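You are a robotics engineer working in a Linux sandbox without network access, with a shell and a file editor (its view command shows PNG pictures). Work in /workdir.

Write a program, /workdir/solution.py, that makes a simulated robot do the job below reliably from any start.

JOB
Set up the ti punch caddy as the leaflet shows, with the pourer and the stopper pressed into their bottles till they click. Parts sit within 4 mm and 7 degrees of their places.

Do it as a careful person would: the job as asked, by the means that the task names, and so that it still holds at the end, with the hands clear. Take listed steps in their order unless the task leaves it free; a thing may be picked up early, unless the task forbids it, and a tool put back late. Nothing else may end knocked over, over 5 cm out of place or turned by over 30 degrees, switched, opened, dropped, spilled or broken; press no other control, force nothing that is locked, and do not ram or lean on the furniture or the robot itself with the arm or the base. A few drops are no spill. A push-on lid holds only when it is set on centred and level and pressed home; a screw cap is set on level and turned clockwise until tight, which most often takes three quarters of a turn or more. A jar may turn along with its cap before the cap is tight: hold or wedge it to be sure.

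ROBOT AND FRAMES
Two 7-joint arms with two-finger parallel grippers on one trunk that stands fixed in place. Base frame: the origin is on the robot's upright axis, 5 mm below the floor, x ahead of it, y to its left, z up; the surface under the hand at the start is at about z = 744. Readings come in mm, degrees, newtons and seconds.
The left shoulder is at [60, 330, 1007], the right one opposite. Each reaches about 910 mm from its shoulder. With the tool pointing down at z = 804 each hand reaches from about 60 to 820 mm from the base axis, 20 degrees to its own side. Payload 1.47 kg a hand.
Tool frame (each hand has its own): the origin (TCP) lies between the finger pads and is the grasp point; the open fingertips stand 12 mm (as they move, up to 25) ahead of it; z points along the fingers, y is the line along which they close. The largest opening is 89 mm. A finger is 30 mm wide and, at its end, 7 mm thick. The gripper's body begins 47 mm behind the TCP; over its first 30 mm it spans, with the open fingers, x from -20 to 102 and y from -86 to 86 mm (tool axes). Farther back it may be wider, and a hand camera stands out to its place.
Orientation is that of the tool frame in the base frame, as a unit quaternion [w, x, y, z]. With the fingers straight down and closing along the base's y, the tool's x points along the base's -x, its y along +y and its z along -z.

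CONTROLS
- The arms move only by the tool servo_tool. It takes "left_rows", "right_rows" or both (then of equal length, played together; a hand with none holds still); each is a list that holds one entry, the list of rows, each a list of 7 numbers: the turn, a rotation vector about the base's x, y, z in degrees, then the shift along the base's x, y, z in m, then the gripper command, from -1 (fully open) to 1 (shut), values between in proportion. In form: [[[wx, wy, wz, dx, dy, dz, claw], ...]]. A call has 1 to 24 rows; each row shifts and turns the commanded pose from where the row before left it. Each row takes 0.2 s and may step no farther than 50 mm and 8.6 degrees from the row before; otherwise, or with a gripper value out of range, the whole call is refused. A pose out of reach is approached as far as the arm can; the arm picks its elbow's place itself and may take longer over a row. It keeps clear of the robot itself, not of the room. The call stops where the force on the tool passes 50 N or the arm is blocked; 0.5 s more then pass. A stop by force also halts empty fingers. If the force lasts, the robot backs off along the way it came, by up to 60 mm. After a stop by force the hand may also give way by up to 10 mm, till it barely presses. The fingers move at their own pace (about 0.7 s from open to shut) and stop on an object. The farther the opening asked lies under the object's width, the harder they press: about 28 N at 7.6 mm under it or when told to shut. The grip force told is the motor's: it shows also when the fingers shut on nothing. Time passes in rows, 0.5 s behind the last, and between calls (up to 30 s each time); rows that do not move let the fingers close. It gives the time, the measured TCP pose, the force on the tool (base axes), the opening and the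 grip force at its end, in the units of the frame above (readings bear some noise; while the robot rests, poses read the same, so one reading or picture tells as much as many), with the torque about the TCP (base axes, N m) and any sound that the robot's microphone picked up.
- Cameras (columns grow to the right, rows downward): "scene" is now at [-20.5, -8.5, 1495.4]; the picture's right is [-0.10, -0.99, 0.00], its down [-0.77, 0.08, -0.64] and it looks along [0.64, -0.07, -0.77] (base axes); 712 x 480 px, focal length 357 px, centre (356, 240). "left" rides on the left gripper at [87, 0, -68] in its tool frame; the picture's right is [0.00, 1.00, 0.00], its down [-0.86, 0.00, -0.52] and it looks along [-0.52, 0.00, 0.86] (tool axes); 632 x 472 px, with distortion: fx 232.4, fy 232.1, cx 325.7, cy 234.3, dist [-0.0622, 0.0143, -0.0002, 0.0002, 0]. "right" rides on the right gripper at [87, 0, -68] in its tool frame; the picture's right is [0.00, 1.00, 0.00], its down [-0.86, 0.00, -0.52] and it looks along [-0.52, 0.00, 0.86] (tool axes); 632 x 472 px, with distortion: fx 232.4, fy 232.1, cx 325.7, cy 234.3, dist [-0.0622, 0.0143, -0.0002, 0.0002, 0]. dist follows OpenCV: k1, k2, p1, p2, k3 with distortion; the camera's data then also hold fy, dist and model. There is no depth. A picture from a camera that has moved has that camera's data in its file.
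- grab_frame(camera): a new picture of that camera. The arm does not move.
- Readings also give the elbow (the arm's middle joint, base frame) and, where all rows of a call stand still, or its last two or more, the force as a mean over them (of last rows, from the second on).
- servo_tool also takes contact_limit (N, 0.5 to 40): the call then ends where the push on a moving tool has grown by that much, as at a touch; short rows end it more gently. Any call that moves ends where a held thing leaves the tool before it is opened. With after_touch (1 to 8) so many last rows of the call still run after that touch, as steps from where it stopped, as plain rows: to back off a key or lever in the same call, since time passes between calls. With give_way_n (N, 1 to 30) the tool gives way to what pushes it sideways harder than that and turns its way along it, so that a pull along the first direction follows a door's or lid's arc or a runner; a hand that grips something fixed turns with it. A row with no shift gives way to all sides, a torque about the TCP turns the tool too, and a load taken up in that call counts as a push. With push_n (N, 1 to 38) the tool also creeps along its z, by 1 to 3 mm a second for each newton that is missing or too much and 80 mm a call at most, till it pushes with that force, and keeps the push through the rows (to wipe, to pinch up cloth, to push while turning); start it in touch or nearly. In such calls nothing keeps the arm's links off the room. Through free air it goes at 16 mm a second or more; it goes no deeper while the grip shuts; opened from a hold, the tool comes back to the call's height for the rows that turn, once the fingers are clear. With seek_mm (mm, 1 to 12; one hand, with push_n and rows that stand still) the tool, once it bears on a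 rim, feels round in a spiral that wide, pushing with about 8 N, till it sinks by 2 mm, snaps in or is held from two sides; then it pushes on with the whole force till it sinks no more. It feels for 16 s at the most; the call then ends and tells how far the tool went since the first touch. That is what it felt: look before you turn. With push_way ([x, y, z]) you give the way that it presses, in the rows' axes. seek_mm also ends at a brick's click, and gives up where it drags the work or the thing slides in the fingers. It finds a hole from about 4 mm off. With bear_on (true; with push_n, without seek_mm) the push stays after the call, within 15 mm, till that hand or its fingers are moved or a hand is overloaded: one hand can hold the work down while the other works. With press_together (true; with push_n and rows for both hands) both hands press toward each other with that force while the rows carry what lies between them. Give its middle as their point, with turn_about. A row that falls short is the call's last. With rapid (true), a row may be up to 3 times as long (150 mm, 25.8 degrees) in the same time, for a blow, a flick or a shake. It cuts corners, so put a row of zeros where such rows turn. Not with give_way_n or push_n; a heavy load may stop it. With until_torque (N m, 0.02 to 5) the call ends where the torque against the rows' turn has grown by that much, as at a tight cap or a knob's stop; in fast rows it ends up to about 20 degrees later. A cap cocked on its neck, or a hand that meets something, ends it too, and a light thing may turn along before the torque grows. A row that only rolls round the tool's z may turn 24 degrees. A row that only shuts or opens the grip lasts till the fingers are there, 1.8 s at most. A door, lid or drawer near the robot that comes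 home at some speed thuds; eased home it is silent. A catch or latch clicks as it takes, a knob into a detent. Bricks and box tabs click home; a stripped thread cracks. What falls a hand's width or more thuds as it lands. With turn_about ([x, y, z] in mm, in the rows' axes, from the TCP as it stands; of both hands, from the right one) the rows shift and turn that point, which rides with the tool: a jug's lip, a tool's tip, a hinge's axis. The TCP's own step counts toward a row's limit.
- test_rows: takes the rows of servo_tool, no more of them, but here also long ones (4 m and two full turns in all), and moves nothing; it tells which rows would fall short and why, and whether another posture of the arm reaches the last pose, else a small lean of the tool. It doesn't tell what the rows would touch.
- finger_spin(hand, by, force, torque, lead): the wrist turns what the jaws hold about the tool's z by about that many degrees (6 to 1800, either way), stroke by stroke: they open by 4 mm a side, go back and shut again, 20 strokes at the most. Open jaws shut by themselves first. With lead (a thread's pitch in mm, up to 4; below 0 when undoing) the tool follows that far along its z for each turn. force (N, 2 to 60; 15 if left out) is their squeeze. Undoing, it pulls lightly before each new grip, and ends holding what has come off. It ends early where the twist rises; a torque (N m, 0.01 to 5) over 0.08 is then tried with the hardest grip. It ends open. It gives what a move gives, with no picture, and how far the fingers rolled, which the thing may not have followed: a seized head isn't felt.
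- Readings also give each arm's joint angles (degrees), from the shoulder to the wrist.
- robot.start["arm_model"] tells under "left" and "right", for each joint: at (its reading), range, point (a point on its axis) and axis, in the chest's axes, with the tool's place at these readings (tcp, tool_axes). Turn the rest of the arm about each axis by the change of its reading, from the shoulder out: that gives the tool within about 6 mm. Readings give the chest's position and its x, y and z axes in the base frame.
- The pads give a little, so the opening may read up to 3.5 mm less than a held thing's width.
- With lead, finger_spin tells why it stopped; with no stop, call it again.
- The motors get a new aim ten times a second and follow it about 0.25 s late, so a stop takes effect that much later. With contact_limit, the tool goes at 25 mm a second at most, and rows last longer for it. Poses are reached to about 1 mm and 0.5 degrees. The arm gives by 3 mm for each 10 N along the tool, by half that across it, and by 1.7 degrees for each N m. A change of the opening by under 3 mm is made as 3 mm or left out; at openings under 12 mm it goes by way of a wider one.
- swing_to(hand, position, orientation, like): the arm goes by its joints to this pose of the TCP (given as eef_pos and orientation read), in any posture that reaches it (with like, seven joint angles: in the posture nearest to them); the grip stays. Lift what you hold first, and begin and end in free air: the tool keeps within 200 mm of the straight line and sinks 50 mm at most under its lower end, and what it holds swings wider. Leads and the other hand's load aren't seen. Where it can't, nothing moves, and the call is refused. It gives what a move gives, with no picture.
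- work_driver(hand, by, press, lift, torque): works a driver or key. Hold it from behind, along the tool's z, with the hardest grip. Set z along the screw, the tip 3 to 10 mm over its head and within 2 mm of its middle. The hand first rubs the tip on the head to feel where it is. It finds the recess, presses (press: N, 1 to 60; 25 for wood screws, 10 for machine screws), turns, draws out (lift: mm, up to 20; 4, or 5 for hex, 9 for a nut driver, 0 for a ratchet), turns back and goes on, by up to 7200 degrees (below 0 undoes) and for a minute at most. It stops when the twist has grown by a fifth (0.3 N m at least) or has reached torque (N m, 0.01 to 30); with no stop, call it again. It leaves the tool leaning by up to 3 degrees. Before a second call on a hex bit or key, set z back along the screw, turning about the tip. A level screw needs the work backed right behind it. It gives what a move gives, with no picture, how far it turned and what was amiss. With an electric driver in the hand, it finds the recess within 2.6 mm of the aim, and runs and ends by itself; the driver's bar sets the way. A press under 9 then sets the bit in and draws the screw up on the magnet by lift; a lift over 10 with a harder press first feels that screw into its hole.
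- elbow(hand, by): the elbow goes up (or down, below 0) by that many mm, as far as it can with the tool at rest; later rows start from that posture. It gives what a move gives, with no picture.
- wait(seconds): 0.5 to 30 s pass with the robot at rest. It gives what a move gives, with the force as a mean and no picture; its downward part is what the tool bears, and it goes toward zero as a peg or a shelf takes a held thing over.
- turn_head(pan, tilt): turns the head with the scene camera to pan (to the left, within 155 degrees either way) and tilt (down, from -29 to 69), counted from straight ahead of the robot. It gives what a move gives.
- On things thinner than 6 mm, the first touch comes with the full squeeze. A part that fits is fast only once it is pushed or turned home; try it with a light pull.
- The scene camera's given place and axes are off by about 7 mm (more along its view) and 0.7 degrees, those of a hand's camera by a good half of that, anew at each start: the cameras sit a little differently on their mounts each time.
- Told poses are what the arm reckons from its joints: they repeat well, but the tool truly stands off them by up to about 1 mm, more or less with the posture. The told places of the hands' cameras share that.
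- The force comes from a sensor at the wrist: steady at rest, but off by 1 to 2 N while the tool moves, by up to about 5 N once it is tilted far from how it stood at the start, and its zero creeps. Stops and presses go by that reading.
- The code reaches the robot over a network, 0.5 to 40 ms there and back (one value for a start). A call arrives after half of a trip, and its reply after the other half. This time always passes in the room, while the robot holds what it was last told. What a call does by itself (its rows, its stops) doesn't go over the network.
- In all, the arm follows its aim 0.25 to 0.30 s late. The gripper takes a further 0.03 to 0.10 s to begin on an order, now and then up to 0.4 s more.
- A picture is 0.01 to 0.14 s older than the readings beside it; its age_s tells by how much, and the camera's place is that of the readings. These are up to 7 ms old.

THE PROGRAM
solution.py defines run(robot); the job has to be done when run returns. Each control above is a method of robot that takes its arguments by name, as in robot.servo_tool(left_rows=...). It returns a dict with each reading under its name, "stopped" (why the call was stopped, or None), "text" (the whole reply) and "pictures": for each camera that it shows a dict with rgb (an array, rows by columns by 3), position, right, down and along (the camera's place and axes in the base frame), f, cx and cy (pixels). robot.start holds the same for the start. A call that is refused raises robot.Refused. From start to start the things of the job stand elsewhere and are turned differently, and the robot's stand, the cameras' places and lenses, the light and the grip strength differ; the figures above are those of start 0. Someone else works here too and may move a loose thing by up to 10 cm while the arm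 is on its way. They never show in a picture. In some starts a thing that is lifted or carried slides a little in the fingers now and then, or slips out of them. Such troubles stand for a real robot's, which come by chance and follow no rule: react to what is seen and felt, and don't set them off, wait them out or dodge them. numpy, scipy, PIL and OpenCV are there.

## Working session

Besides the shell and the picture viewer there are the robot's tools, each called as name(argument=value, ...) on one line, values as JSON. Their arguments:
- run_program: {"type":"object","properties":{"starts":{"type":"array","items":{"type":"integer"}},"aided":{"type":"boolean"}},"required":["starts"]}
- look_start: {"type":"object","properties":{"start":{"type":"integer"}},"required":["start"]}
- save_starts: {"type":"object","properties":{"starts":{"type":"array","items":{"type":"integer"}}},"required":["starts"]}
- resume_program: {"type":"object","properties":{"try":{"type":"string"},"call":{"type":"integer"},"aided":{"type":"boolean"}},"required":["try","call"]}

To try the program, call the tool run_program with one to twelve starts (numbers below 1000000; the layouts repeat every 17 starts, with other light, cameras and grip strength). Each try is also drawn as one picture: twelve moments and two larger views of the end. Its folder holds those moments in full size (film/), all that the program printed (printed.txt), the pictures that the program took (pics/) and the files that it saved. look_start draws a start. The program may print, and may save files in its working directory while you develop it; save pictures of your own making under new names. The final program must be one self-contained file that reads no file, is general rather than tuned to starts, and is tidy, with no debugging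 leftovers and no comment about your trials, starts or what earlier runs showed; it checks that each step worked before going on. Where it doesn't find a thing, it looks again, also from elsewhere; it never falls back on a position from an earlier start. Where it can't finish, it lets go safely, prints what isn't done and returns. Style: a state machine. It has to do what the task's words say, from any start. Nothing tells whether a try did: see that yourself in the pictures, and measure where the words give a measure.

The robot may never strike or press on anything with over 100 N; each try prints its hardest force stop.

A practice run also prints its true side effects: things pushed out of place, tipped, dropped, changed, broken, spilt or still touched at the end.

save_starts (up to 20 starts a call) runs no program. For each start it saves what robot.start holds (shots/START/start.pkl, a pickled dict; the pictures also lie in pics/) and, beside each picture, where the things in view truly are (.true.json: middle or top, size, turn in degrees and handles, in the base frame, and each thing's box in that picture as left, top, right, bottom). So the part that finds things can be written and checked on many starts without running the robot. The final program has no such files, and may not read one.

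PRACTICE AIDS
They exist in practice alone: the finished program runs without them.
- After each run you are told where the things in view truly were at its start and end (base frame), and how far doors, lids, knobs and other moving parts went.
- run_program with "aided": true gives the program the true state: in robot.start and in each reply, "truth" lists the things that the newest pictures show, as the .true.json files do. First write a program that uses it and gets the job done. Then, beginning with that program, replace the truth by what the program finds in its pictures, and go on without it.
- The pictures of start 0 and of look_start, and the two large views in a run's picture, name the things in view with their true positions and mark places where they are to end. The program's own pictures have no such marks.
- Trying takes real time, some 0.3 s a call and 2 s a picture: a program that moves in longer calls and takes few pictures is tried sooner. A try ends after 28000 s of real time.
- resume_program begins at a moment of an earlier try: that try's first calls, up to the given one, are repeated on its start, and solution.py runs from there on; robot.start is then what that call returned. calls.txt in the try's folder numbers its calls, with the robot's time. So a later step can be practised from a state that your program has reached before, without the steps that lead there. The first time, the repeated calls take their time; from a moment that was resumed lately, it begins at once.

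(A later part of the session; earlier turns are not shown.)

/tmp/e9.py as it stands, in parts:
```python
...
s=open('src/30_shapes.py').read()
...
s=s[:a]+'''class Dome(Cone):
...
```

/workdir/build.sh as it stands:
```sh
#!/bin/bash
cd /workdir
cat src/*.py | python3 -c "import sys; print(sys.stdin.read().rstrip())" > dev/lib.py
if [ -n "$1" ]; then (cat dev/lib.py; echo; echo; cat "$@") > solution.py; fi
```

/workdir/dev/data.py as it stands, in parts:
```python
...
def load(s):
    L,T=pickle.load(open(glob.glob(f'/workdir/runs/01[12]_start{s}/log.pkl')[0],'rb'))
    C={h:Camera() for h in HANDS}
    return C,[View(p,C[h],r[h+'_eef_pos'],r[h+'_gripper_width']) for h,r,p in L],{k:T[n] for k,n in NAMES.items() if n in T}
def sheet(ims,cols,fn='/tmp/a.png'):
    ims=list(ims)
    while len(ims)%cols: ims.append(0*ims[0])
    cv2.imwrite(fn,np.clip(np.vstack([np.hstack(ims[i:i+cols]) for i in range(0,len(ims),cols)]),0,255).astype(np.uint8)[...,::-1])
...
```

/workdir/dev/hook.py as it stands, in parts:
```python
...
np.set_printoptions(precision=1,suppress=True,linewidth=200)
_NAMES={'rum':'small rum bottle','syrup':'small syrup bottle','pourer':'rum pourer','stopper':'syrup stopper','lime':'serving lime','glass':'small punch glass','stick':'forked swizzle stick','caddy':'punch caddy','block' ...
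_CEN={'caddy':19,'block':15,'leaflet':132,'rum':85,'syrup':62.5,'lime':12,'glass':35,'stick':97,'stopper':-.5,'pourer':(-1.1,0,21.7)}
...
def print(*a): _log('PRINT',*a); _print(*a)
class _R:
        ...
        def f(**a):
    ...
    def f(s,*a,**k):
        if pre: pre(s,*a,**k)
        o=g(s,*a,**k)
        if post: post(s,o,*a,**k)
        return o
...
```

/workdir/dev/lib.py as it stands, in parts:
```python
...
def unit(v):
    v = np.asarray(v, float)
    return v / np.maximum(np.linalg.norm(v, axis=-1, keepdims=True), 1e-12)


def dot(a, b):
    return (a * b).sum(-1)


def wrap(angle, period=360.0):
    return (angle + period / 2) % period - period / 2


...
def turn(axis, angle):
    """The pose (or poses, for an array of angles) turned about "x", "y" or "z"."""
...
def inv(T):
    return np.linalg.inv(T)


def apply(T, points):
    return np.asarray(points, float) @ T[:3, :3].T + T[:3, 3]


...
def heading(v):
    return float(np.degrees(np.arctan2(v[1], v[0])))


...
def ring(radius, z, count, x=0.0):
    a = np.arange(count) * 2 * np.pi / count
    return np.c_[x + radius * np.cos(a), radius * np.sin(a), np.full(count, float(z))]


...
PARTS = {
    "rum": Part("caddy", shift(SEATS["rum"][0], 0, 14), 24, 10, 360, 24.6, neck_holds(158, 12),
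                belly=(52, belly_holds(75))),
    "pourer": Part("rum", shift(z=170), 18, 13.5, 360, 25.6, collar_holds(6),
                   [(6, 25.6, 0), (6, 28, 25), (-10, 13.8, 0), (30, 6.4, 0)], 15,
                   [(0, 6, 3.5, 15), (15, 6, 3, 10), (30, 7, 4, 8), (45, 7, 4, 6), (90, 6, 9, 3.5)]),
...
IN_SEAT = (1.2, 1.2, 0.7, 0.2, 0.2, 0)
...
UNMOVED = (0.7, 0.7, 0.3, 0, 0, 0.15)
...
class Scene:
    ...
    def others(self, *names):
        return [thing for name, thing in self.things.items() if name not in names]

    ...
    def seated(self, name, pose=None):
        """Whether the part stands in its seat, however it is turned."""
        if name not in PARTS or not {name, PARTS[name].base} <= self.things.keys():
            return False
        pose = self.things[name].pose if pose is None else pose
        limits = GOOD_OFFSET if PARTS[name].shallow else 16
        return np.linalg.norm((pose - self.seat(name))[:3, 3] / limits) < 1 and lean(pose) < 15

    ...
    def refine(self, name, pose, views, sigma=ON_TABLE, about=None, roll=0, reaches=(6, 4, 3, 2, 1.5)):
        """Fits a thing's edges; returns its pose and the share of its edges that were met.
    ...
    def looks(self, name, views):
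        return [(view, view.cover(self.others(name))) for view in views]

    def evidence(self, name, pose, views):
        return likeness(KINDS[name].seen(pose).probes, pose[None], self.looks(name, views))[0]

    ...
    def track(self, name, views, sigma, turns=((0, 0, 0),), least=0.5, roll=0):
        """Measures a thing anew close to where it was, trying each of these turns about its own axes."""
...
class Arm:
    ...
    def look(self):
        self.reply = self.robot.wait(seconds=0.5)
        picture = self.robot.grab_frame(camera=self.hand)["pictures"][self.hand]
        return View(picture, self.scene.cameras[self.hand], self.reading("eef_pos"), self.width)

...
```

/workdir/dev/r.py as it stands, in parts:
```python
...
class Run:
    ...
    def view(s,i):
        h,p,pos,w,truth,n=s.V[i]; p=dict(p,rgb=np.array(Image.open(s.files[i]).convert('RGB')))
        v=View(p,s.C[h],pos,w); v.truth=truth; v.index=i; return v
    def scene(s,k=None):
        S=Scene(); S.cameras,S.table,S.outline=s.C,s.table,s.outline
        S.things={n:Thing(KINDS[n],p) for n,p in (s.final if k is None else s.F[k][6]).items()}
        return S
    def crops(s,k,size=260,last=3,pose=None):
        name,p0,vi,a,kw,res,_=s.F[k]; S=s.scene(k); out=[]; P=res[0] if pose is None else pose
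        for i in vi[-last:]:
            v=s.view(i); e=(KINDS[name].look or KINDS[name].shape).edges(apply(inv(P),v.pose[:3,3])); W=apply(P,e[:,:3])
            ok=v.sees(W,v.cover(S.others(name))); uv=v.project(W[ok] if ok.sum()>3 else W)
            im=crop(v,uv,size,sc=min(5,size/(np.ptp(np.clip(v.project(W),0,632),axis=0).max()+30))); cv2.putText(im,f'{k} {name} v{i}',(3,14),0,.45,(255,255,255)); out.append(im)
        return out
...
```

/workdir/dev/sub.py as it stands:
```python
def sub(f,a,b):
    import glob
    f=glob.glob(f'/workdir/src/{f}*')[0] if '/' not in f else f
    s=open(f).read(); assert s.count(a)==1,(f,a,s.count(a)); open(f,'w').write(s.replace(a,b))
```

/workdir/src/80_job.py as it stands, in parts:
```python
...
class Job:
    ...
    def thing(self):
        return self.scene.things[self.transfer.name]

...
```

View /tmp/a.png

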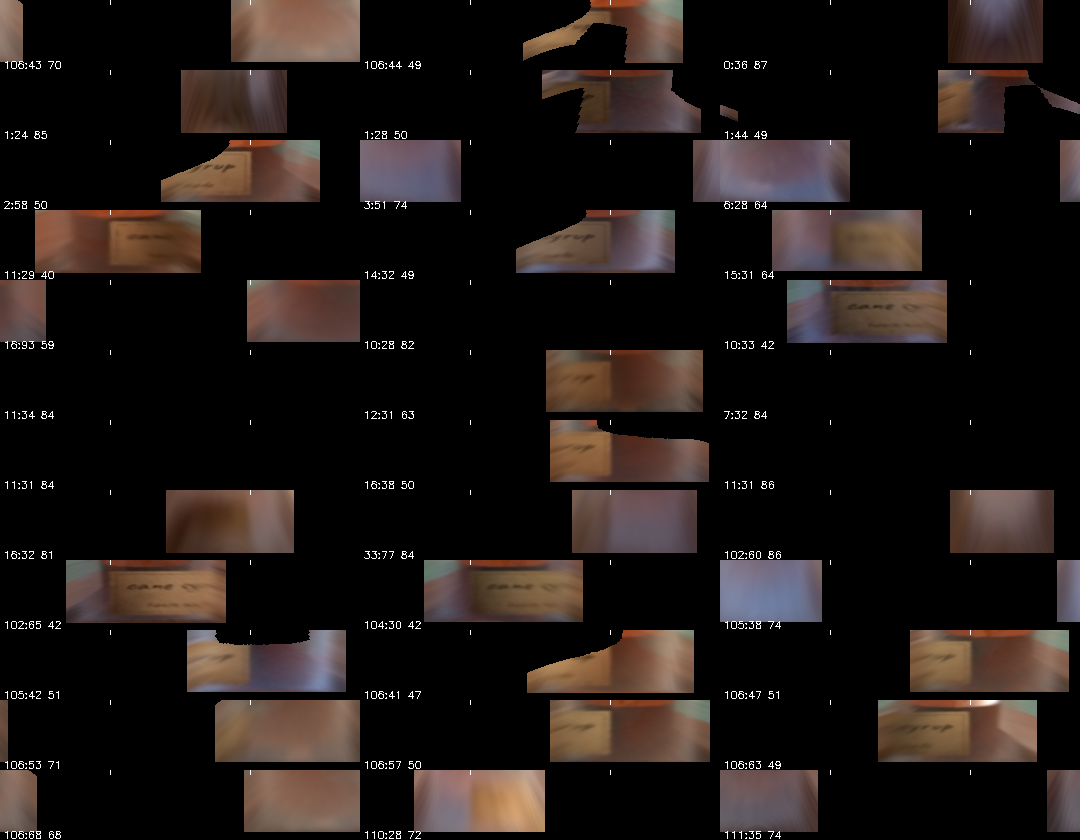

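```bash
cd /workdir/dev; cat > lb2.py <<'E'
from r import *
from scipy.optimize import minimize
A=pickle.load(open('/tmp/labels.pkl','rb'))
def blur(x,s): return cv2.GaussianBlur(x.astype('f4'),(0,0),sigmaX=s[0],sigmaY=s[1])
def weight(a,p=2):
    t=a['toward']*(1,1,0); return np.clip(2*dot(unit(t),ring(1,0,360))-.9,0,1)*np.clip(3*np.linalg.norm(t,axis=1)-1,0,1)
def tex(t,lo,hi,k):
    L=t[lo:hi,:,2]; return np.abs(2*L[k:-k]-L[:-2*k]-L[2*k:]).mean(0)
FS={'syrup':{
 'old':lambda t:(t[[32,42,47]].mean(0),(32,47)),
 'mean':lambda t:(t[28:64].mean(0),(28,64)),
 'mean+tex':lambda t:(np.c_[t[28:64].mean(0),tex(t,28,74,3)],(28,74)),
 'mean+above':lambda t:(np.c_[t[28:64].mean(0),t[70:74].mean(0)],(28,74)),
 'all':lambda t:(np.c_[t[28:64].mean(0),t[70:74].mean(0),tex(t,28,70,3)],(28,74)),
 'top+above':lambda t:(np.c_[t[[44,61]].mean(0),t[71]],(44,72)),
 'top+above+below':lambda t:(np.c_[t[[28,44,61]].mean(0),t[[20,71]].mean(0)],(20,72)),
},'rum':{
 'old':lambda t:(np.c_[t[[39,43]].mean(0),t[[49,52]].mean(0)],(39,52)),
 'tex':lambda t:(np.c_[t[[39,43]].mean(0),t[[49,52]].mean(0),tex(t,30,98,4)],(30,98)),
}}
for n in FS:
  B=[a for a in A if a['n']==n]
  for key,F in FS[n].items():
    X=[];W=[];y=np.abs(wrap(np.arange(360)+90))<70
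    for a in B:
        x,(lo,hi)=F(a['tones'].astype('f4')); X.append(np.c_[x,np.ones(360)]); W.append(weight(a)*a['seen'][lo:hi].all(0)*(3 if a['seated'] else 1))
    X=np.array(X);W=np.array(W);Y=np.tile(y*2-1,(len(B),1)); m=W>0
    w=minimize(lambda w:(W[m]*np.logaddexp(0,-Y[m]*(X[m]@w))).sum()/W.sum()+2e-5*(w[:-1]**2).sum(),np.zeros(X.shape[2])).x
    bad=(W*(Y*(X@w)<0)); se=np.array([a['seated'] for a in B]); pv=bad.sum(1)/np.maximum(W.sum(1),20)
    print(n,key,w,'err seated %.3f table %.3f'%(bad[se].sum()/W[se].sum(),bad[~se].sum()/W[~se].sum()),np.sort(pv[se])[-5:])
E
python lb2.py
```

```text
syrup old [  3.38 -23.55   9.99  -0.24] err seated 0.039 table 0.028 [0.21 0.23 0.31 0.32 0.38]
syrup mean [  2.5  -24.38  10.14   0.05] err seated 0.037 table 0.030 [0.21 0.23 0.26 0.3  0.32]
syrup mean+tex [  0.34 -18.9    8.1   23.53  -0.43] err seated 0.029 table 0.025 [0.12 0.12 0.14 0.14 0.16]
syrup mean+above [  2.19 -23.76  12.75  -5.68  11.07  -9.07   0.02] err seated 0.013 table 0.017 [0.03 0.04 0.04 0.07 0.11]
syrup all [  1.46 -22.59  12.17  -5.32  10.48  -8.58   8.66  -0.04] err seated 0.012 table 0.017 [0.03 0.04 0.04 0.07 0.11]
syrup top+above [  1.79 -21.65  12.7   -6.68   8.96  -8.34   0.36] err seated 0.013 table 0.014 [0.03 0.03 0.04 0.06 0.1 ]
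syrup top+above+below [  3.4  -24.79  11.15  -5.23  16.07  -7.93  -1.46] err seated 0.012 table 0.017 [0.03 0.04 0.06 0.06 0.06]
rum old [-11.72  -2.21 -12.46  -2.48  -0.53  14.36   0.12] err seated 0.005 table 0.013 [0.01 0.01 0.01 0.02 0.02]
rum tex [-11.04  -1.95 -11.73  -2.84  -0.86  14.1    4.34   0.04] err seated 0.005 table 0.014 [0.01 0.01 0.01 0.02 0.02]
```

```bash
cd /workdir/dev && cat > /tmp/e.py <<'E'
from sub import sub
sub('35','''on the label their sum exceeds LABEL_LEVEL.
LABEL_ARC, LABEL_LEVEL = 70, 0.27
RUM_LABEL = {39: (-1.2, 0, -1.4), 43: (-1.2, 0, -1.4), 49: (0, 0, 1.15), 52: (0, 0, 1.15)}
SYRUP_LABEL = dict.fromkeys((32, 42, 47), (0.47, -1.4, 0.83))''','''on the label their sum is positive.
LABEL_ARC = 70
RUM_LABEL = dict.fromkeys((39, 43), (-1.15, -0.2, -1.25)) | dict.fromkeys((49, 52), (-0.25, -0.05, 1.45))
SYRUP_LABEL = dict.fromkeys((44, 61), (0.2, -2.15, 1.25)) | {71: (-1.25, 1.8, -1.65)}''')
sub('50','''        for view, cover in self.looks(name, views):
            pose, _ = self.refine(name, thing.pose, [view], IN_SEAT, reaches=(3, 2, 1.5))
            toward = unit(apply(inv(pose), view.pose[:3, 3]) - ring(radius, 50, 360)) * (1, 1, 0)
            facing = np.clip(2 * dot(unit(toward), ring(1, 0, 360)) - 0.9, 0, 1) * np.linalg.norm(toward, axis=1)
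''','''        for view in views:
            pose, _ = self.refine(name, thing.pose, [view], IN_SEAT, reaches=(3, 2, 1.5))
            behind = [other for other in PARTS if self.seated(other)
                      and dot((self.things[other].pose - pose)[:2, 3], (view.pose - pose)[:2, 3]) < 0]
            cover = view.cover(self.others(name, *behind))
            toward = unit(apply(inv(pose), view.pose[:3, 3]) - ring(radius, 50, 360)) * (1, 1, 0)
            facing = (np.clip(2 * dot(unit(toward), ring(1, 0, 360)) - 0.9, 0, 1)
                      * np.clip(3 * np.linalg.norm(toward, axis=1) - 1, 0, 1))
''')
sub('50',''' - LABEL_LEVEL''','')
sub('50','''score[rivals].max() > 2.5''','''score[rivals].max() > 3''')
sub('80','''        if not scene.track(name, [arm.look()], UNMOVED):''','''        if not scene.track(name, [arm.look()], UNMOVED, least=0.3):''')
sub('80','''        for angle in sorted(range(-45, 46, 5), key=abs):
''','''        if not self.scene.seated(name, transfer.target):
            transfer.target = transfer.target @ turn("z", heading((transfer.grasp @ inv(grasp))[:, 0]))
        for angle in sorted(range(-45, 46, 5), key=abs):
''')
E
PYTHONPATH=. python /tmp/e.py; cd ..; ./build.sh dev/hook.py; cd dev; OMP_NUM_THREADS=1 timeout 500 python m5.py m rum,syrup 033 025 030| sed 's/° [0-9]*\/[0-9]*//g; s/ | /|/g'; cd ..; ./N 116 'PRINT' 12 3 2; ./L 116 . 9999 | grep -B3 PRINT | grep fit | cut -c1-150
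```

```text
rum 25_11:31 -0|25_12:30 -0|25_14:31 -0|25_14:35 0|25_15:31 -1|25_15:35 -0|25_16:30 1|25_16:34 1|25_7:30 1|30_11:31 -0|30_11:35 -0|30_16:30 1|30_33:30 1|33_102:30 2|33_102:95 1|33_104:30 -1|33_105:30 -2|33_105:34 0|33_106:30 -1|33_108:30 1|33_110:30 -1|33_111:30 1|33_111:34 1|33_115:30 0|33_116:30 0|33_116:34 1
syrup 25_11:69 1|25_11:73 1|25_14:106 -1|25_14:109 -2|25_14:113 -2|25_14:118 -0|25_15:74 -0|25_16:165 -0|25_16:169 1|25_7:103 1|30_11:122 -0|30_11:126 -0|30_16:139 0|30_16:143 1|30_33:338 -1|30_33:342 1|33_102:466 -0|33_102:470 NO 0|33_102:473 2|33_102:477 1|33_104:155 -2|33_104:158 0|33_104:162 -1|33_105:138 -1|33_105:142 -1|33_105:145 -1|33_105:149 -1|33_105:154 -2|33_106:162 NO -1|33_106:165 NO 7|33_106:169 -1|33_106:175 NO 3|33_106:179 1|33_106:182 1|33_106:248 NO -0|33_106:252 1|33_106:255 1|33_106:259 1|33_106:264 1|33_106:332 NO 1|33_106:336 0|33_106:339 0|33_106:343 0|33_106:348 0|33_106:416 NO 1|33_108:145 -0|33_110:119 0|33_110:123 -0|33_111:148 -1|33_111:151 1|33_111:155 -0|33_111:161 NO -2|33_111:164 1|33_111:168 -0|33_115:128 NO 4|33_115:131 3|33_115:135 -0|33_115:142 NO 2|33_115:145 1|33_115:149 -0|33_116:132 -1|33_116:135 -0|33_116:140 -0|33_116:143 -0|33_116:147 -0|33_116:152 -0
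[355 482s] swing l 1.0 p [500.7 212.9 994.2] f [0.8 -0.5 -0.2] w 0.0 g 21 
[356 483s] swing l 0.0 p [420.1 379.9 1110.8] f [0.6 -0.5 -0.4] w 0.0 g 21 
[357 486s] swing r 1.0 p [652.4 -129.4 902.5] f [0.2 -0.5 -0.6] w 66.7 g 0 
[358 487s] swing r 1.0 p [710.1 -66.5 850.7] f [0.6 -0.4 -0.6] w 66.7 g 0 
[360 488s] search lime [ 822.6 -163.1 735.2] 0.55
[360 488s] GRASP lime
[361 489s] servo r [ -1.9 5.4 -17.7] p [708.1 -61.6 833.4] f [0.5 -0.5 -0.4] w 66.7 g 0 
[362 492s] servo r [ -2.3 8.8 -33.8] c4 p [705.2 -51.9 799.1] f [0.3 -0.4 -0.7] w 66.7 g 0 
[363 493s] servo r [0. 0. 0.] p [705.3 -51.9 799.2] f [0.4 -0.6 -0.6] w 46.8 g 2 
[364 494s] servo r [0. 0. 0.] p [705.2 -51.9 799.1] f [0.3 -0.6 -0.5] w 45.9 g 8 
[364 494s] LIFT lime
[365 496s] servo r [-0.6 0.5 26.9] p [704.9 -51.3 825.2] f [0.3 -0.2 -1.3] w 45.9 g 8 
[367 497s] PRINT lift: the lime has shifted in the grip
[367 497s] RECOVER lime
[368 497s] swing r 0.0 p [704.8 -51.2 825.3] f [0.1 -0.6 -1.3] w 45.9 g 8 
[369 500s] servo r [ 0. 0. -69.7] c3 p [704.9 -51.2 799.1] f [0.3 -0.7 -0.7] w 45.9 g 8 TOUCH
--
[415 552s] plan lime right cost 0.7 w 51 45/30 > 75/30 [707.2 -56. 771.2] [709.6 -58.3 768. ]
[415 552s] REACH lime
[416 558s] swing l 0.0 p [419.8 380.6 1109.9] f [0.8 -0.8 0.0] w 88.7 g 0 
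[417 560s] servo r [0. 0. 0.] p [419.6 -380.3 1110.4] f [0.4 -0.3 -0.3] w 66.7 g 0 
[418 562s] swing r 2.0 p [619.6 -151.8 912.4] f [0.4 -0.1 -0.7] w 66.7 g 0 
[419 564s] swing r 0.0 p [686.7 -77.3 847.7] f [0.2 -0.4 -0.3] w 66.7 g 0 
[421 565s] GRASP lime
[422 566s] servo r [ 5.5 9. -17.4] p [692.3 -67.9 830.6] f [0.3 -0.4 -0.4] w 66.7 g 0 
[423 569s] servo r [ 12.4 12.4 -30.3] c4 p [704.7 -54.2 800.0] f [0.4 -0.1 -0.2] w 66.7 g 0 
[424 571s] servo r [0. 0. 0.] p [704.6 -54.2 799.9] f [-0.1 -0.4 -0.3] w 48.4 g 7 
[424 571s] LIFT lime
[425 572s] servo r [ 0.1 1.7 26.9] p [704.6 -53.5 826.7] f [0.4 -0.4 -0.6] w 45.9 g 0 the held thing left the tool
[425 572s] PRINT lift: the lime has left the grip
[425 572s] RECOVER lime
[426 573s] servo r [ 0. 0. 50.] p [704.7 -53.2 876.8] f [0.1 -0.6 -0.7] w 45.9 g 0 
[426 573s] SURVEY lime
[367 497s] fit 194 lime [57] d [ 1. 0.2 -0.1 0. 0. 0. ] met 0.22 ev 0.75 E [0.6 2.6 0.3] yaw -8 tilt 0/7
[723 928s] fit 791 glass [107 108 109] d [-1.8 0.2 -0.7 0. -0. -0. ] met 0.83 ev 0.23 E [ 1.3 1.3 -0.9] yaw 97 tilt 0/0
```

```bash
cd /workdir; ./L 116 'PLAN lime' 9999 | sed '/PLAN glass/,$d' | grep -E 'fit [0-9]* lime|plan|INSERT|TOUCH|seek|PRINT|ADJUST|INSPECT| g [3-9]' | grep -v swing | cut -c1-135 | head -70; cd dev; python -c "
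from r import *
R=Run('033_start116'); ks=[k for k,f in enumerate(R.F) if f[0]=='lime' and 185<k<196]; print(ks); sheet([R.crops(k,last=1)[0] for k in ks],5)"
```

```text
[316 414s] plan lime right cost 0.4 w 51 165/-15 > 114/-15 [ 652. -429.5 735.2] [708.1 -55.6 767.9]
[323 425s] fit 187 lime [50] d [-0.1 -0.4 -0.1 -0. 0. 0. ] met 0.98 ev 1.00 E [2. 1.1 0.2] yaw -10 tilt 0/0
[327 431s] servo r [0. 0. 0.] p [649.6 -429.1 763.2] f [0.2 -0.6 -0.7] w 45.0 g 7 
[328 432s] servo r [-0.6 0.3 27.2] p [649.1 -429.1 790.9] f [0.1 -0.4 -1.4] w 44.3 g 6 
[330 433s] fit 188 lime [51] d [-0.1 -0.4 -0.2 -0. 0. -0. ] met 0.91 ev 0.86 E [2.5 0.9 0.7] yaw -10 tilt 0/0
[332 438s] INSERT lime
[334 438s] fit 189 lime [52] d [0.2 0.1 0. 0. 0. 0. ] met 0.74 ev 0.69 E [ 0.8 -0.5 0.9] yaw -10 tilt 0/0
[335 441s] servo r [ -1.3 0.1 -22.3] p [705.9 -52.8 804.8] f [0.5 -0.6 -1.2] w 44.3 g 6 
[336 442s] servo r [ 0. 0. -13.5] c3 p [706.6 -52.6 800.7] f [0.5 -0.5 -1.0] w 44.3 g 6 TOUCH
[337 456s] servo r [0. 0. 0.] {'seek_mm': 3} p [704.4 -53.3 798.8] f [1.9 0.0 0.5] w 44.3 g 6 it sank and bears again or is held from t
[338 458s] servo r [1.1 0.3 0.5] p [705.5 -53.6 799.5] f [0.5 -0.3 -0.9] w 45.0 g 7 
[341 461s] INSPECT lime
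[354 478s] fit 192 lime [53 54 55] d [-0.6 2.7 2. 0. -0. -0. ] met 0.87 ev 0.97 E [ 1. 1.3 -1.1] yaw -8 tilt 0/7
[354 478s] plan lime right cost 0.8 w 51 105/-15 > 120/-15 [707. -54.7 769.9] [707.6 -57.4 767.8]
[360 488s] fit 193 lime [56] d [-0.7 0.6 0.1 0. 0. -0. ] met 0.73 ev 1.00 E [0.3 1.9 0.3] yaw -8 tilt 0/7
[364 494s] servo r [0. 0. 0.] p [705.2 -51.9 799.1] f [0.3 -0.6 -0.5] w 45.9 g 8 
[365 496s] servo r [-0.6 0.5 26.9] p [704.9 -51.3 825.2] f [0.3 -0.2 -1.3] w 45.9 g 8 
[367 497s] fit 194 lime [57] d [ 1. 0.2 -0.1 0. 0. 0. ] met 0.22 ev 0.75 E [0.6 2.6 0.3] yaw -8 tilt 0/7
[367 497s] PRINT lift: the lime has shifted in the grip
[369 500s] servo r [ 0. 0. -69.7] c3 p [704.9 -51.2 799.1] f [0.3 -0.7 -0.7] w 45.9 g 8 TOUCH
[398 528s] fit 200 lime [63 64 65] d [ 1.5 -2.5 0. 0. -0. -0. ] met 0.91 ev 1.00 E [1.2 2. 1.2] yaw -8 tilt 0/7
[398 528s] INSPECT pourer
[415 552s] plan lime right cost 0.7 w 51 45/30 > 75/30 [707.2 -56. 771.2] [709.6 -58.3 768. ]
[421 565s] fit 241 lime [69] d [-1.7 1.1 0. 0. 0. -0. ] met 0.99 ev 1.00 E [-0.5 3. 1.2] yaw -8 tilt 0/7
[424 571s] servo r [0. 0. 0.] p [704.6 -54.2 799.9] f [-0.1 -0.4 -0.3] w 48.4 g 7 
[425 572s] PRINT lift: the lime has left the grip
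[451 596s] fit 247 lime [75 76 77] d [ 2.5 -2.5 0.1 0. 0. 0. ] met 0.92 ev 1.00 E [2.1 2.2 1.3] yaw -9 tilt 0/7
[451 596s] INSPECT pourer
[467 619s] plan lime right cost 0.7 w 51 45/30 > 75/30 [707.1 -55.8 771.3] [709.6 -58. 768. ]
[473 631s] fit 288 lime [81] d [-1.8 1.4 0. 0. 0. -0. ] met 0.99 ev 1.00 E [0.3 3.6 1.2] yaw -9 tilt 0/7
[476 636s] servo r [0. 0. 0.] p [703.5 -55.7 799.9] f [0.1 -0.3 -0.1] w 48.0 g 7 
[477 637s] servo r [-0.9 -0.4 26.9] p [703.4 -56.1 826.4] f [0.4 0.0 -0.7] w 48.0 g 6 
[479 638s] fit 289 lime [82] d [-0.4 0.1 0. -0. 0. -0. ] met 0.75 ev 0.94 E [-0.4 3.6 0.7] yaw -9 tilt 0/7
[480 640s] INSERT lime
[482 641s] fit 290 lime [83] d [-0.3 0. 0. -0. 0. -0. ] met 0.49 ev 0.98 E [-2.2 3.8 1. ] yaw -9 tilt 0/7
[483 642s] servo r [ -1.1 -0.6 -20.9] p [708.0 -60.6 807.5] f [0.5 0.1 -0.7] w 48.0 g 7 
[484 644s] servo r [ 0. -0. -13.5] c3 p [708.1 -60.5 799.7] f [0.5 -0.2 -0.8] w 48.0 g 6 TOUCH
[485 661s] servo r [0. 0. 0.] {'seek_mm': 3} p [708.2 -61.4 799.8] f [1.1 1.7 1.8] w 48.0 g 6 the right tool went since the first touch
[486 662s] servo r [-0. 0.4 0.5] p [708.1 -61.4 799.8] f [-0.1 0.6 1.5] w 48.0 g 6 
[489 665s] INSPECT lime
[500 676s] fit 293 lime [84 85 86] d [ 0.8 -1.6 0.4 -0. 0. -0. ] met 1.00 ev 0.97 E [-0.5 1.6 0.2] yaw -12 tilt 0/0
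[187, 188, 189, 192, 193, 194]
```

View /tmp/a.png

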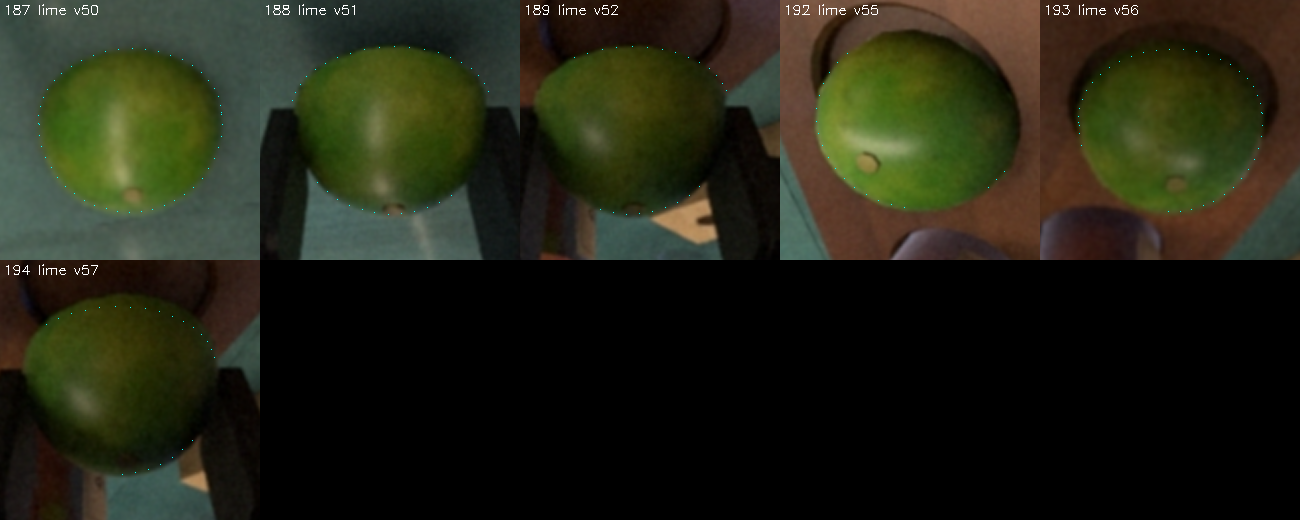

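```bash
cd /workdir/dev; cat > c1.py <<'E'
from r import *
from h1 import err
for d in sorted(glob.glob(f'/workdir/runs/{sys.argv[1]}*/log.pkl')):
    R=Run(d.split('/')[-2]); o=[]; c0=None
    for k,f in enumerate(R.F):
        t=R.V[f[2][-1]][4].get('punch caddy')
        if f[0]=='caddy' and t and len(f[2])<6 and f[3]:
            c0=t['centre'] if c0 is None else c0; P=f[5][0]
            e=(P[:2,3]-t['centre'][:2])@P[:2,:2]; m=(np.subtract(t['centre'],c0)[:2])@P[:2,:2]
            o.append(f"{len(f[2])}:{100*f[5][1]:.0f} e{e[0]:.1f},{e[1]:.1f}"+(f" m{m[0]:.0f},{m[1]:.0f}" if np.abs(m).max()>.7 else ''))
    print(d.split('/')[-2][9:],' | '.join(o))
E
python c1.py 033; python -c "
from r import *
R=Run('033_start116'); print([ (i,R.V[i][4].get('serving lime',{}).get('centre'),R.V[i][4].get('punch caddy',{}).get('centre'),R.V[i][4].get('punch caddy',{}).get('yaw')) for i in (52,53,55,86)]); sheet(R.crops(190,500)+[cv2.resize(R.view(52).image[:,80:552],(500,500))],2)"
```

```text
102 1:87 e1.4,-1.6 | 1:92 e-0.5,0.1 | 1:80 e0.7,0.3 | 3:88 e0.4,-0.1 | 1:70 e0.6,-0.2 | 3:84 e0.4,1.1 m-0,-1 | 1:85 e0.6,0.2 m-0,-1 | 1:96 e-0.1,0.7 m-0,-1
103 
104 1:85 e-0.4,0.1 | 1:94 e-0.3,0.5 | 1:72 e0.4,-0.3 | 3:90 e0.6,0.4 | 1:88 e0.6,-0.8 | 1:92 e0.4,0.6
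105 1:79 e-1.0,-0.6 | 1:87 e0.0,0.1 | 1:77 e0.6,-0.4 | 3:90 e0.9,0.7 | 1:79 e-0.1,0.4 | 1:0 e-0.1,0.4
106 1:86 e-0.4,-1.3 | 1:94 e0.5,0.5 | 1:75 e1.1,0.2 | 3:85 e1.7,-0.0 | 1:80 e0.7,-0.6 | 1:97 e1.3,0.0
108 1:93 e-0.5,0.2 | 1:95 e0.7,-1.2 | 1:84 e0.3,-0.9 | 3:89 e0.5,0.1 | 1:72 e-0.2,0.4 | 3:85 e1.4,0.2 m-1,0 | 1:93 e-0.2,0.5 m-1,0 | 1:90 e-0.2,0.9 m-1,0
110 1:90 e-1.0,-0.5 | 1:86 e-1.5,0.2 | 1:76 e-1.5,0.9 | 3:88 e-0.6,0.5 m1,-3 | 1:78 e0.5,0.9 m1,-3 | 3:88 e0.1,0.3 m1,-3 | 1:89 e0.0,0.8 m1,-3 | 1:86 e0.1,-0.9 m1,-3
111 1:94 e-0.3,-0.2 | 1:93 e0.5,-0.6 | 1:91 e0.7,-0.2 | 3:88 e0.7,-0.3 | 1:89 e1.0,-0.4 | 1:93 e0.5,0.6
115 1:92 e0.7,-0.0 | 1:81 e-0.1,0.5 | 1:69 e0.6,1.4 | 3:80 e0.2,1.3 | 1:84 e0.1,0.0 | 1:100 e0.2,1.2
116 1:80 e-2.7,0.7 | 1:78 e-3.5,0.9 | 1:59 e-2.6,0.5 | 3:82 e-1.6,0.5 | 1:83 e-1.7,0.5 | 3:91 e-1.2,0.6 | 1:92 e-1.7,-0.1 | 1:96 e-3.0,1.5
[(52, [708.0, -56.0, 812.0], [709.0, -40.0, 753.0], -96.0), (53, [706.0, -56.0, 783.0], [709.0, -40.0, 753.0], -96.0), (55, [706.0, -56.0, 783.0], [709.0, -40.0, 753.0], -96.0), (86, [709.0, -61.0, 780.0], [709.0, -40.0, 753.0], -96.0)]
```

View /tmp/a.png

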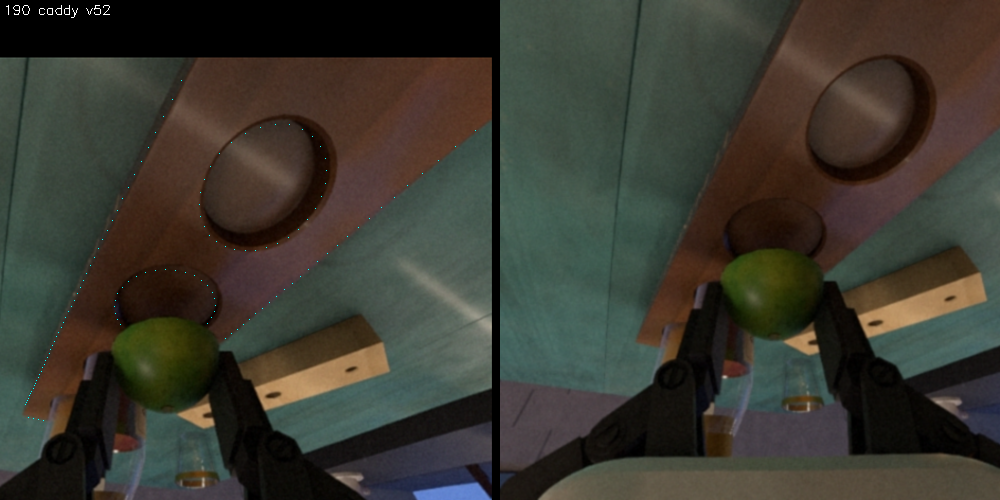

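```bash
cd /workdir/dev && cat > /tmp/e.py <<'E'
from sub import sub
sub('50','''            self.things[name].pose = best
        return merit > 0.35
''','''            self.things[name].pose = best
        return merit > 0.35 or (PARTS[name].soft and self.evidence(name, pose, [view]) > 0.6)
''')
E
PYTHONPATH=. python /tmp/e.py; cd ..; ./build.sh dev/hook.py; grep -n -m1 -B4 -A6 PRINT runs/025_start10/log.txt | cut -c1-150; sed -n 38,48p runs/025_start10/calls.txt | cut -c1-120
```

```text
69-[39 60s] CARRY rum
70-[40 60s] REFUSED it found no way there; nothing moved [ 32.7  51.    2.   34.  -13.  104.8 -50.6] [ 612.7   27.8 1006.8]
71-[41 65s]     servo l [104.6 133.9  77.8]  p [613.1, 27.4, 1005.6] f [-0.3, -0.4, -3.7] w 24.2 
72-[42 67s]     swing l 3.0  p [705.1, 71.0, 978.0] f [-0.7, 1.9, 10.3] w 23.8 
73:[42 67s] PRINT carry: the left arm did not arrive (None)
74-[42 67s] RECOVER rum
75-[43 67s] REFUSED it found no way there; nothing moved [35.1 48.5  2.6 49.3 -0.7 89.6 -5.1] [578.9 -57.5 937.7]
76-[44 70s]     servo l [-126.2 -128.5  -40.3]  p [642.7, -12.4, 977.1] f [-0.6, -0.5, 2.0] w 0.0 stopped in row 10 (left hand): the held thing left t
77-[44 70s] PRINT recover: the left arm did not arrive (stopped in row 10 (left hand): the held thing left the tool; the commanded pose is now the mea
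78-[44 70s] RECOVER rum
79-[45 71s]     servo l [ 0.  0. 50.]  p [640.9, -11.9, 1006.6] f [0.0, -0.4, -0.1] w 0.0 
38 60.3 s wait
39 60.4 s grab_frame
40 65.2 s servo_tool
41 66.8 s swing_to
42 69.7 s servo_tool
43 71.0 s servo_tool
44 74.2 s swing_to
45 75.4 s swing_to
46 76.9 s servo_tool
47 78.0 s wait
48 78.0 s grab_frame
```

resume_program(try="025_start10", call=45, aided=true)

```text
start 10: the program ran to its end; ended at 231 s after 90 calls; force stops 0; side effects: punch pourer on the floor; picture: runs/034_start10/film.png
truly, at the start (base frame, mm): punch caddy middle [722.0, -49.0, 765.0], turned -83.0 degrees; small rum bottle middle [505.0, -107.0, 831.0], turned 39.0 degrees; small syrup bottle middle [791.0, -260.0, 809.0], turned 96.0 degrees; serving lime middle [687.0, -303.0, 759.0], turned -116.0 degrees; small punch glass middle [577.0, 240.0, 782.0], turned -117.0 degrees; forked swizzle stick middle [614.0, 81.0, 754.0], turned -147.0 degrees; rum pourer middle [596.0, -163.0, 758.0], turned -171.0 degrees; syrup stopper middle [829.0, -83.0, 758.0], turned -96.0 degrees; drying block middle [618.0, -63.0, 761.0], turned -83.0 degrees
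truly, at the end (base frame, mm): punch caddy middle [720.0, -50.0, 765.0], turned -83.0 degrees; small rum bottle middle [616.0, 36.0, 783.0], turned 57.0 degrees; small syrup bottle middle [791.0, -260.0, 809.0], turned 96.0 degrees; serving lime middle [687.0, -303.0, 759.0], turned -116.0 degrees; small punch glass middle [577.0, 240.0, 782.0], turned -117.0 degrees; forked swizzle stick middle [639.0, 96.0, 754.0], turned -173.0 degrees; syrup stopper middle [829.0, -83.0, 758.0], turned -96.0 degrees
Not found: rum.
Not done: the rum is not set; the pourer is not set; the syrup is not set; the stopper is not set; the lime is not set; the glass is not set; the stick is not set.
time 231 calls 90 pics 28 cpu 136
```

View /workdir/runs/034_start10/film.png

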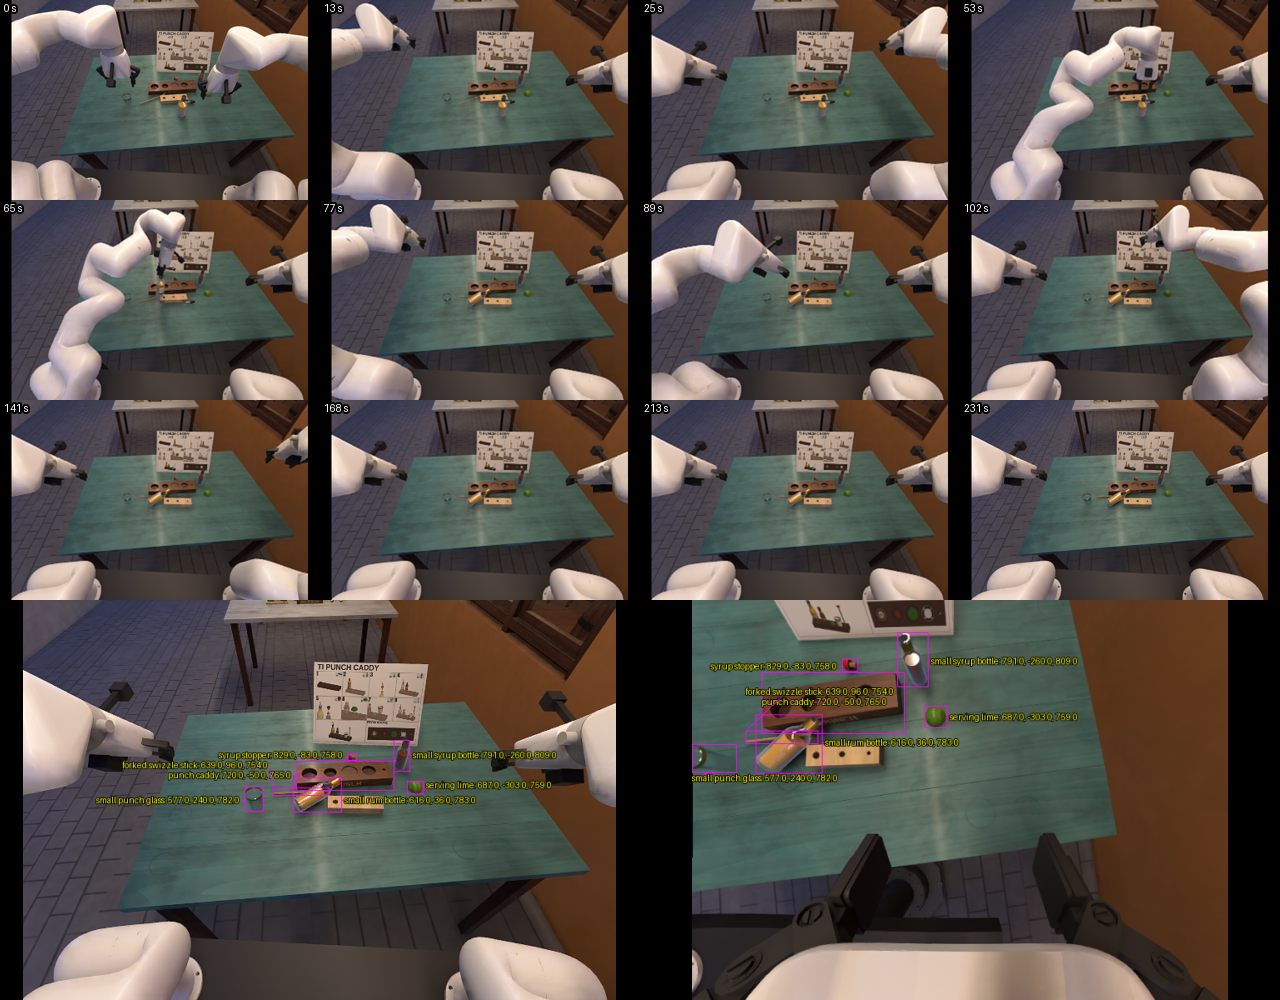

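```bash
cd /workdir; ./L 10 . 9999 | grep -E 'fit [0-9]* (pourer|rum)|find' | grep -E 'find|met 0.[3-9]' | cut -c1-130 | head -24; cd dev; python -c "
from r import *
R=Run('034_start10'); print(R.final['pourer'][:3,3]); k=max((k for k,f in enumerate(R.F) if f[0]=='pourer' and len(f[2])==10),key=lambda k:R.F[k][5][1]); sheet(R.crops(k,200,10),5)"
```

```text
[34 114s] find leaflet True {}
[34 114s] find block True {}
[34 114s] find rum False {}
[34 114s] find syrup True {}
[34 114s] find lime True {}
[34 114s] find stopper True {}
[34 114s] fit 23 pourer [7 8 9] d [-3.8 -0.9 0. -0. 0. 0.7] met 0.42 ev 0.56 E [ 964.8 1212.9 732.7] yaw 72 tilt 90/90
[34 114s] fit 24 pourer [7 8 9] d [-2.1 3.3 0. 0. -0. -0.8] met 0.45 ev 0.57 E [ 981. 1188.1 732.7] yaw -53 tilt 90/90
[34 114s] fit 25 pourer [7 8 9] d [-12.1 2.8 -0. -0. -0. -1.5] met 0.36 ev 0.33 E [1259.5 1251. 732.7] yaw -149 tilt 90/90
[34 114s] fit 26 pourer [7 8 9] d [-1.4 -4.4 0. -0. 0. -6.3] met 0.43 ev 0.46 E [ 956.4 1264.9 732.7] yaw 12 tilt 90/90
[34 114s] fit 27 pourer [7 8 9] d [-4.6 1.3 0. -0. 0. 7.6] met 0.33 ev 0.53 E [ 965.6 1211.2 732.8] yaw -107 tilt 90/90
[34 114s] fit 28 pourer [7 8 9] d [-1.4 -1.8 -0. -0. -0. -4.7] met 0.57 ev 0.53 E [ 975.5 1179. 732.8] yaw 132 tilt 90/90
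[34 114s] fit 30 pourer [7 8 9] d [-0.6 0.2 -0. -0. -0. 3.7] met 0.45 ev 0.47 E [ 955.7 1267.9 732.8] yaw -164 tilt 90/90
[34 114s] find pourer True {}
[34 114s] find stick True {}
[34 114s] find glass True {}
[64 168s] fit 42 rum [17 18 19] d [ 1. -1.2 0. -0. -0. -1. ] met 0.44 ev 0.74 E [ 1. 0.2 -12.2] yaw -110 tilt 90/82
[64 168s] find rum False {}
[64 168s] fit 48 pourer [17 18 19] d [-0.4 2.1 -0.7 -0. -0. 2.7] met 0.57 ev 0.48 E [ 974.1 1180.7 732.1] yaw 135 tilt 90/90
[64 168s] fit 49 pourer [17 18 19] d [-0.6 1.3 -0.9 -0. -0. -0.3] met 0.53 ev 0.48 E [ 974.2 1180. 731.8] yaw 135 tilt 90/90
[64 168s] fit 50 pourer [17 18 19] d [-1.8 0.9 0.3 0. 0. 1.1] met 0.56 ev 0.42 E [ 974.1 1180. 733. ] yaw 130 tilt 90/90
[64 168s] fit 51 pourer [17 18 19] d [-1.3 3.2 -0.4 0. 0. 1.5] met 0.47 ev 0.41 E [ 974.7 1182.4 732.2] yaw -47 tilt 90/90
[64 168s] fit 52 pourer [17 18 19] d [-1.5 2. -0.2 -0. -0. -6.4] met 0.52 ev 0.40 E [ 976.6 1181.8 732.5] yaw -51 tilt 90/90
[64 168s] fit 53 pourer [17 18 19] d [-1.3 1.7 -0.1 -0. 0. -1.8] met 0.46 ev 0.40 E [ 976.8 1181.5 732.6] yaw -53 tilt 90/90
[658.26 -17.58 757.55]
```

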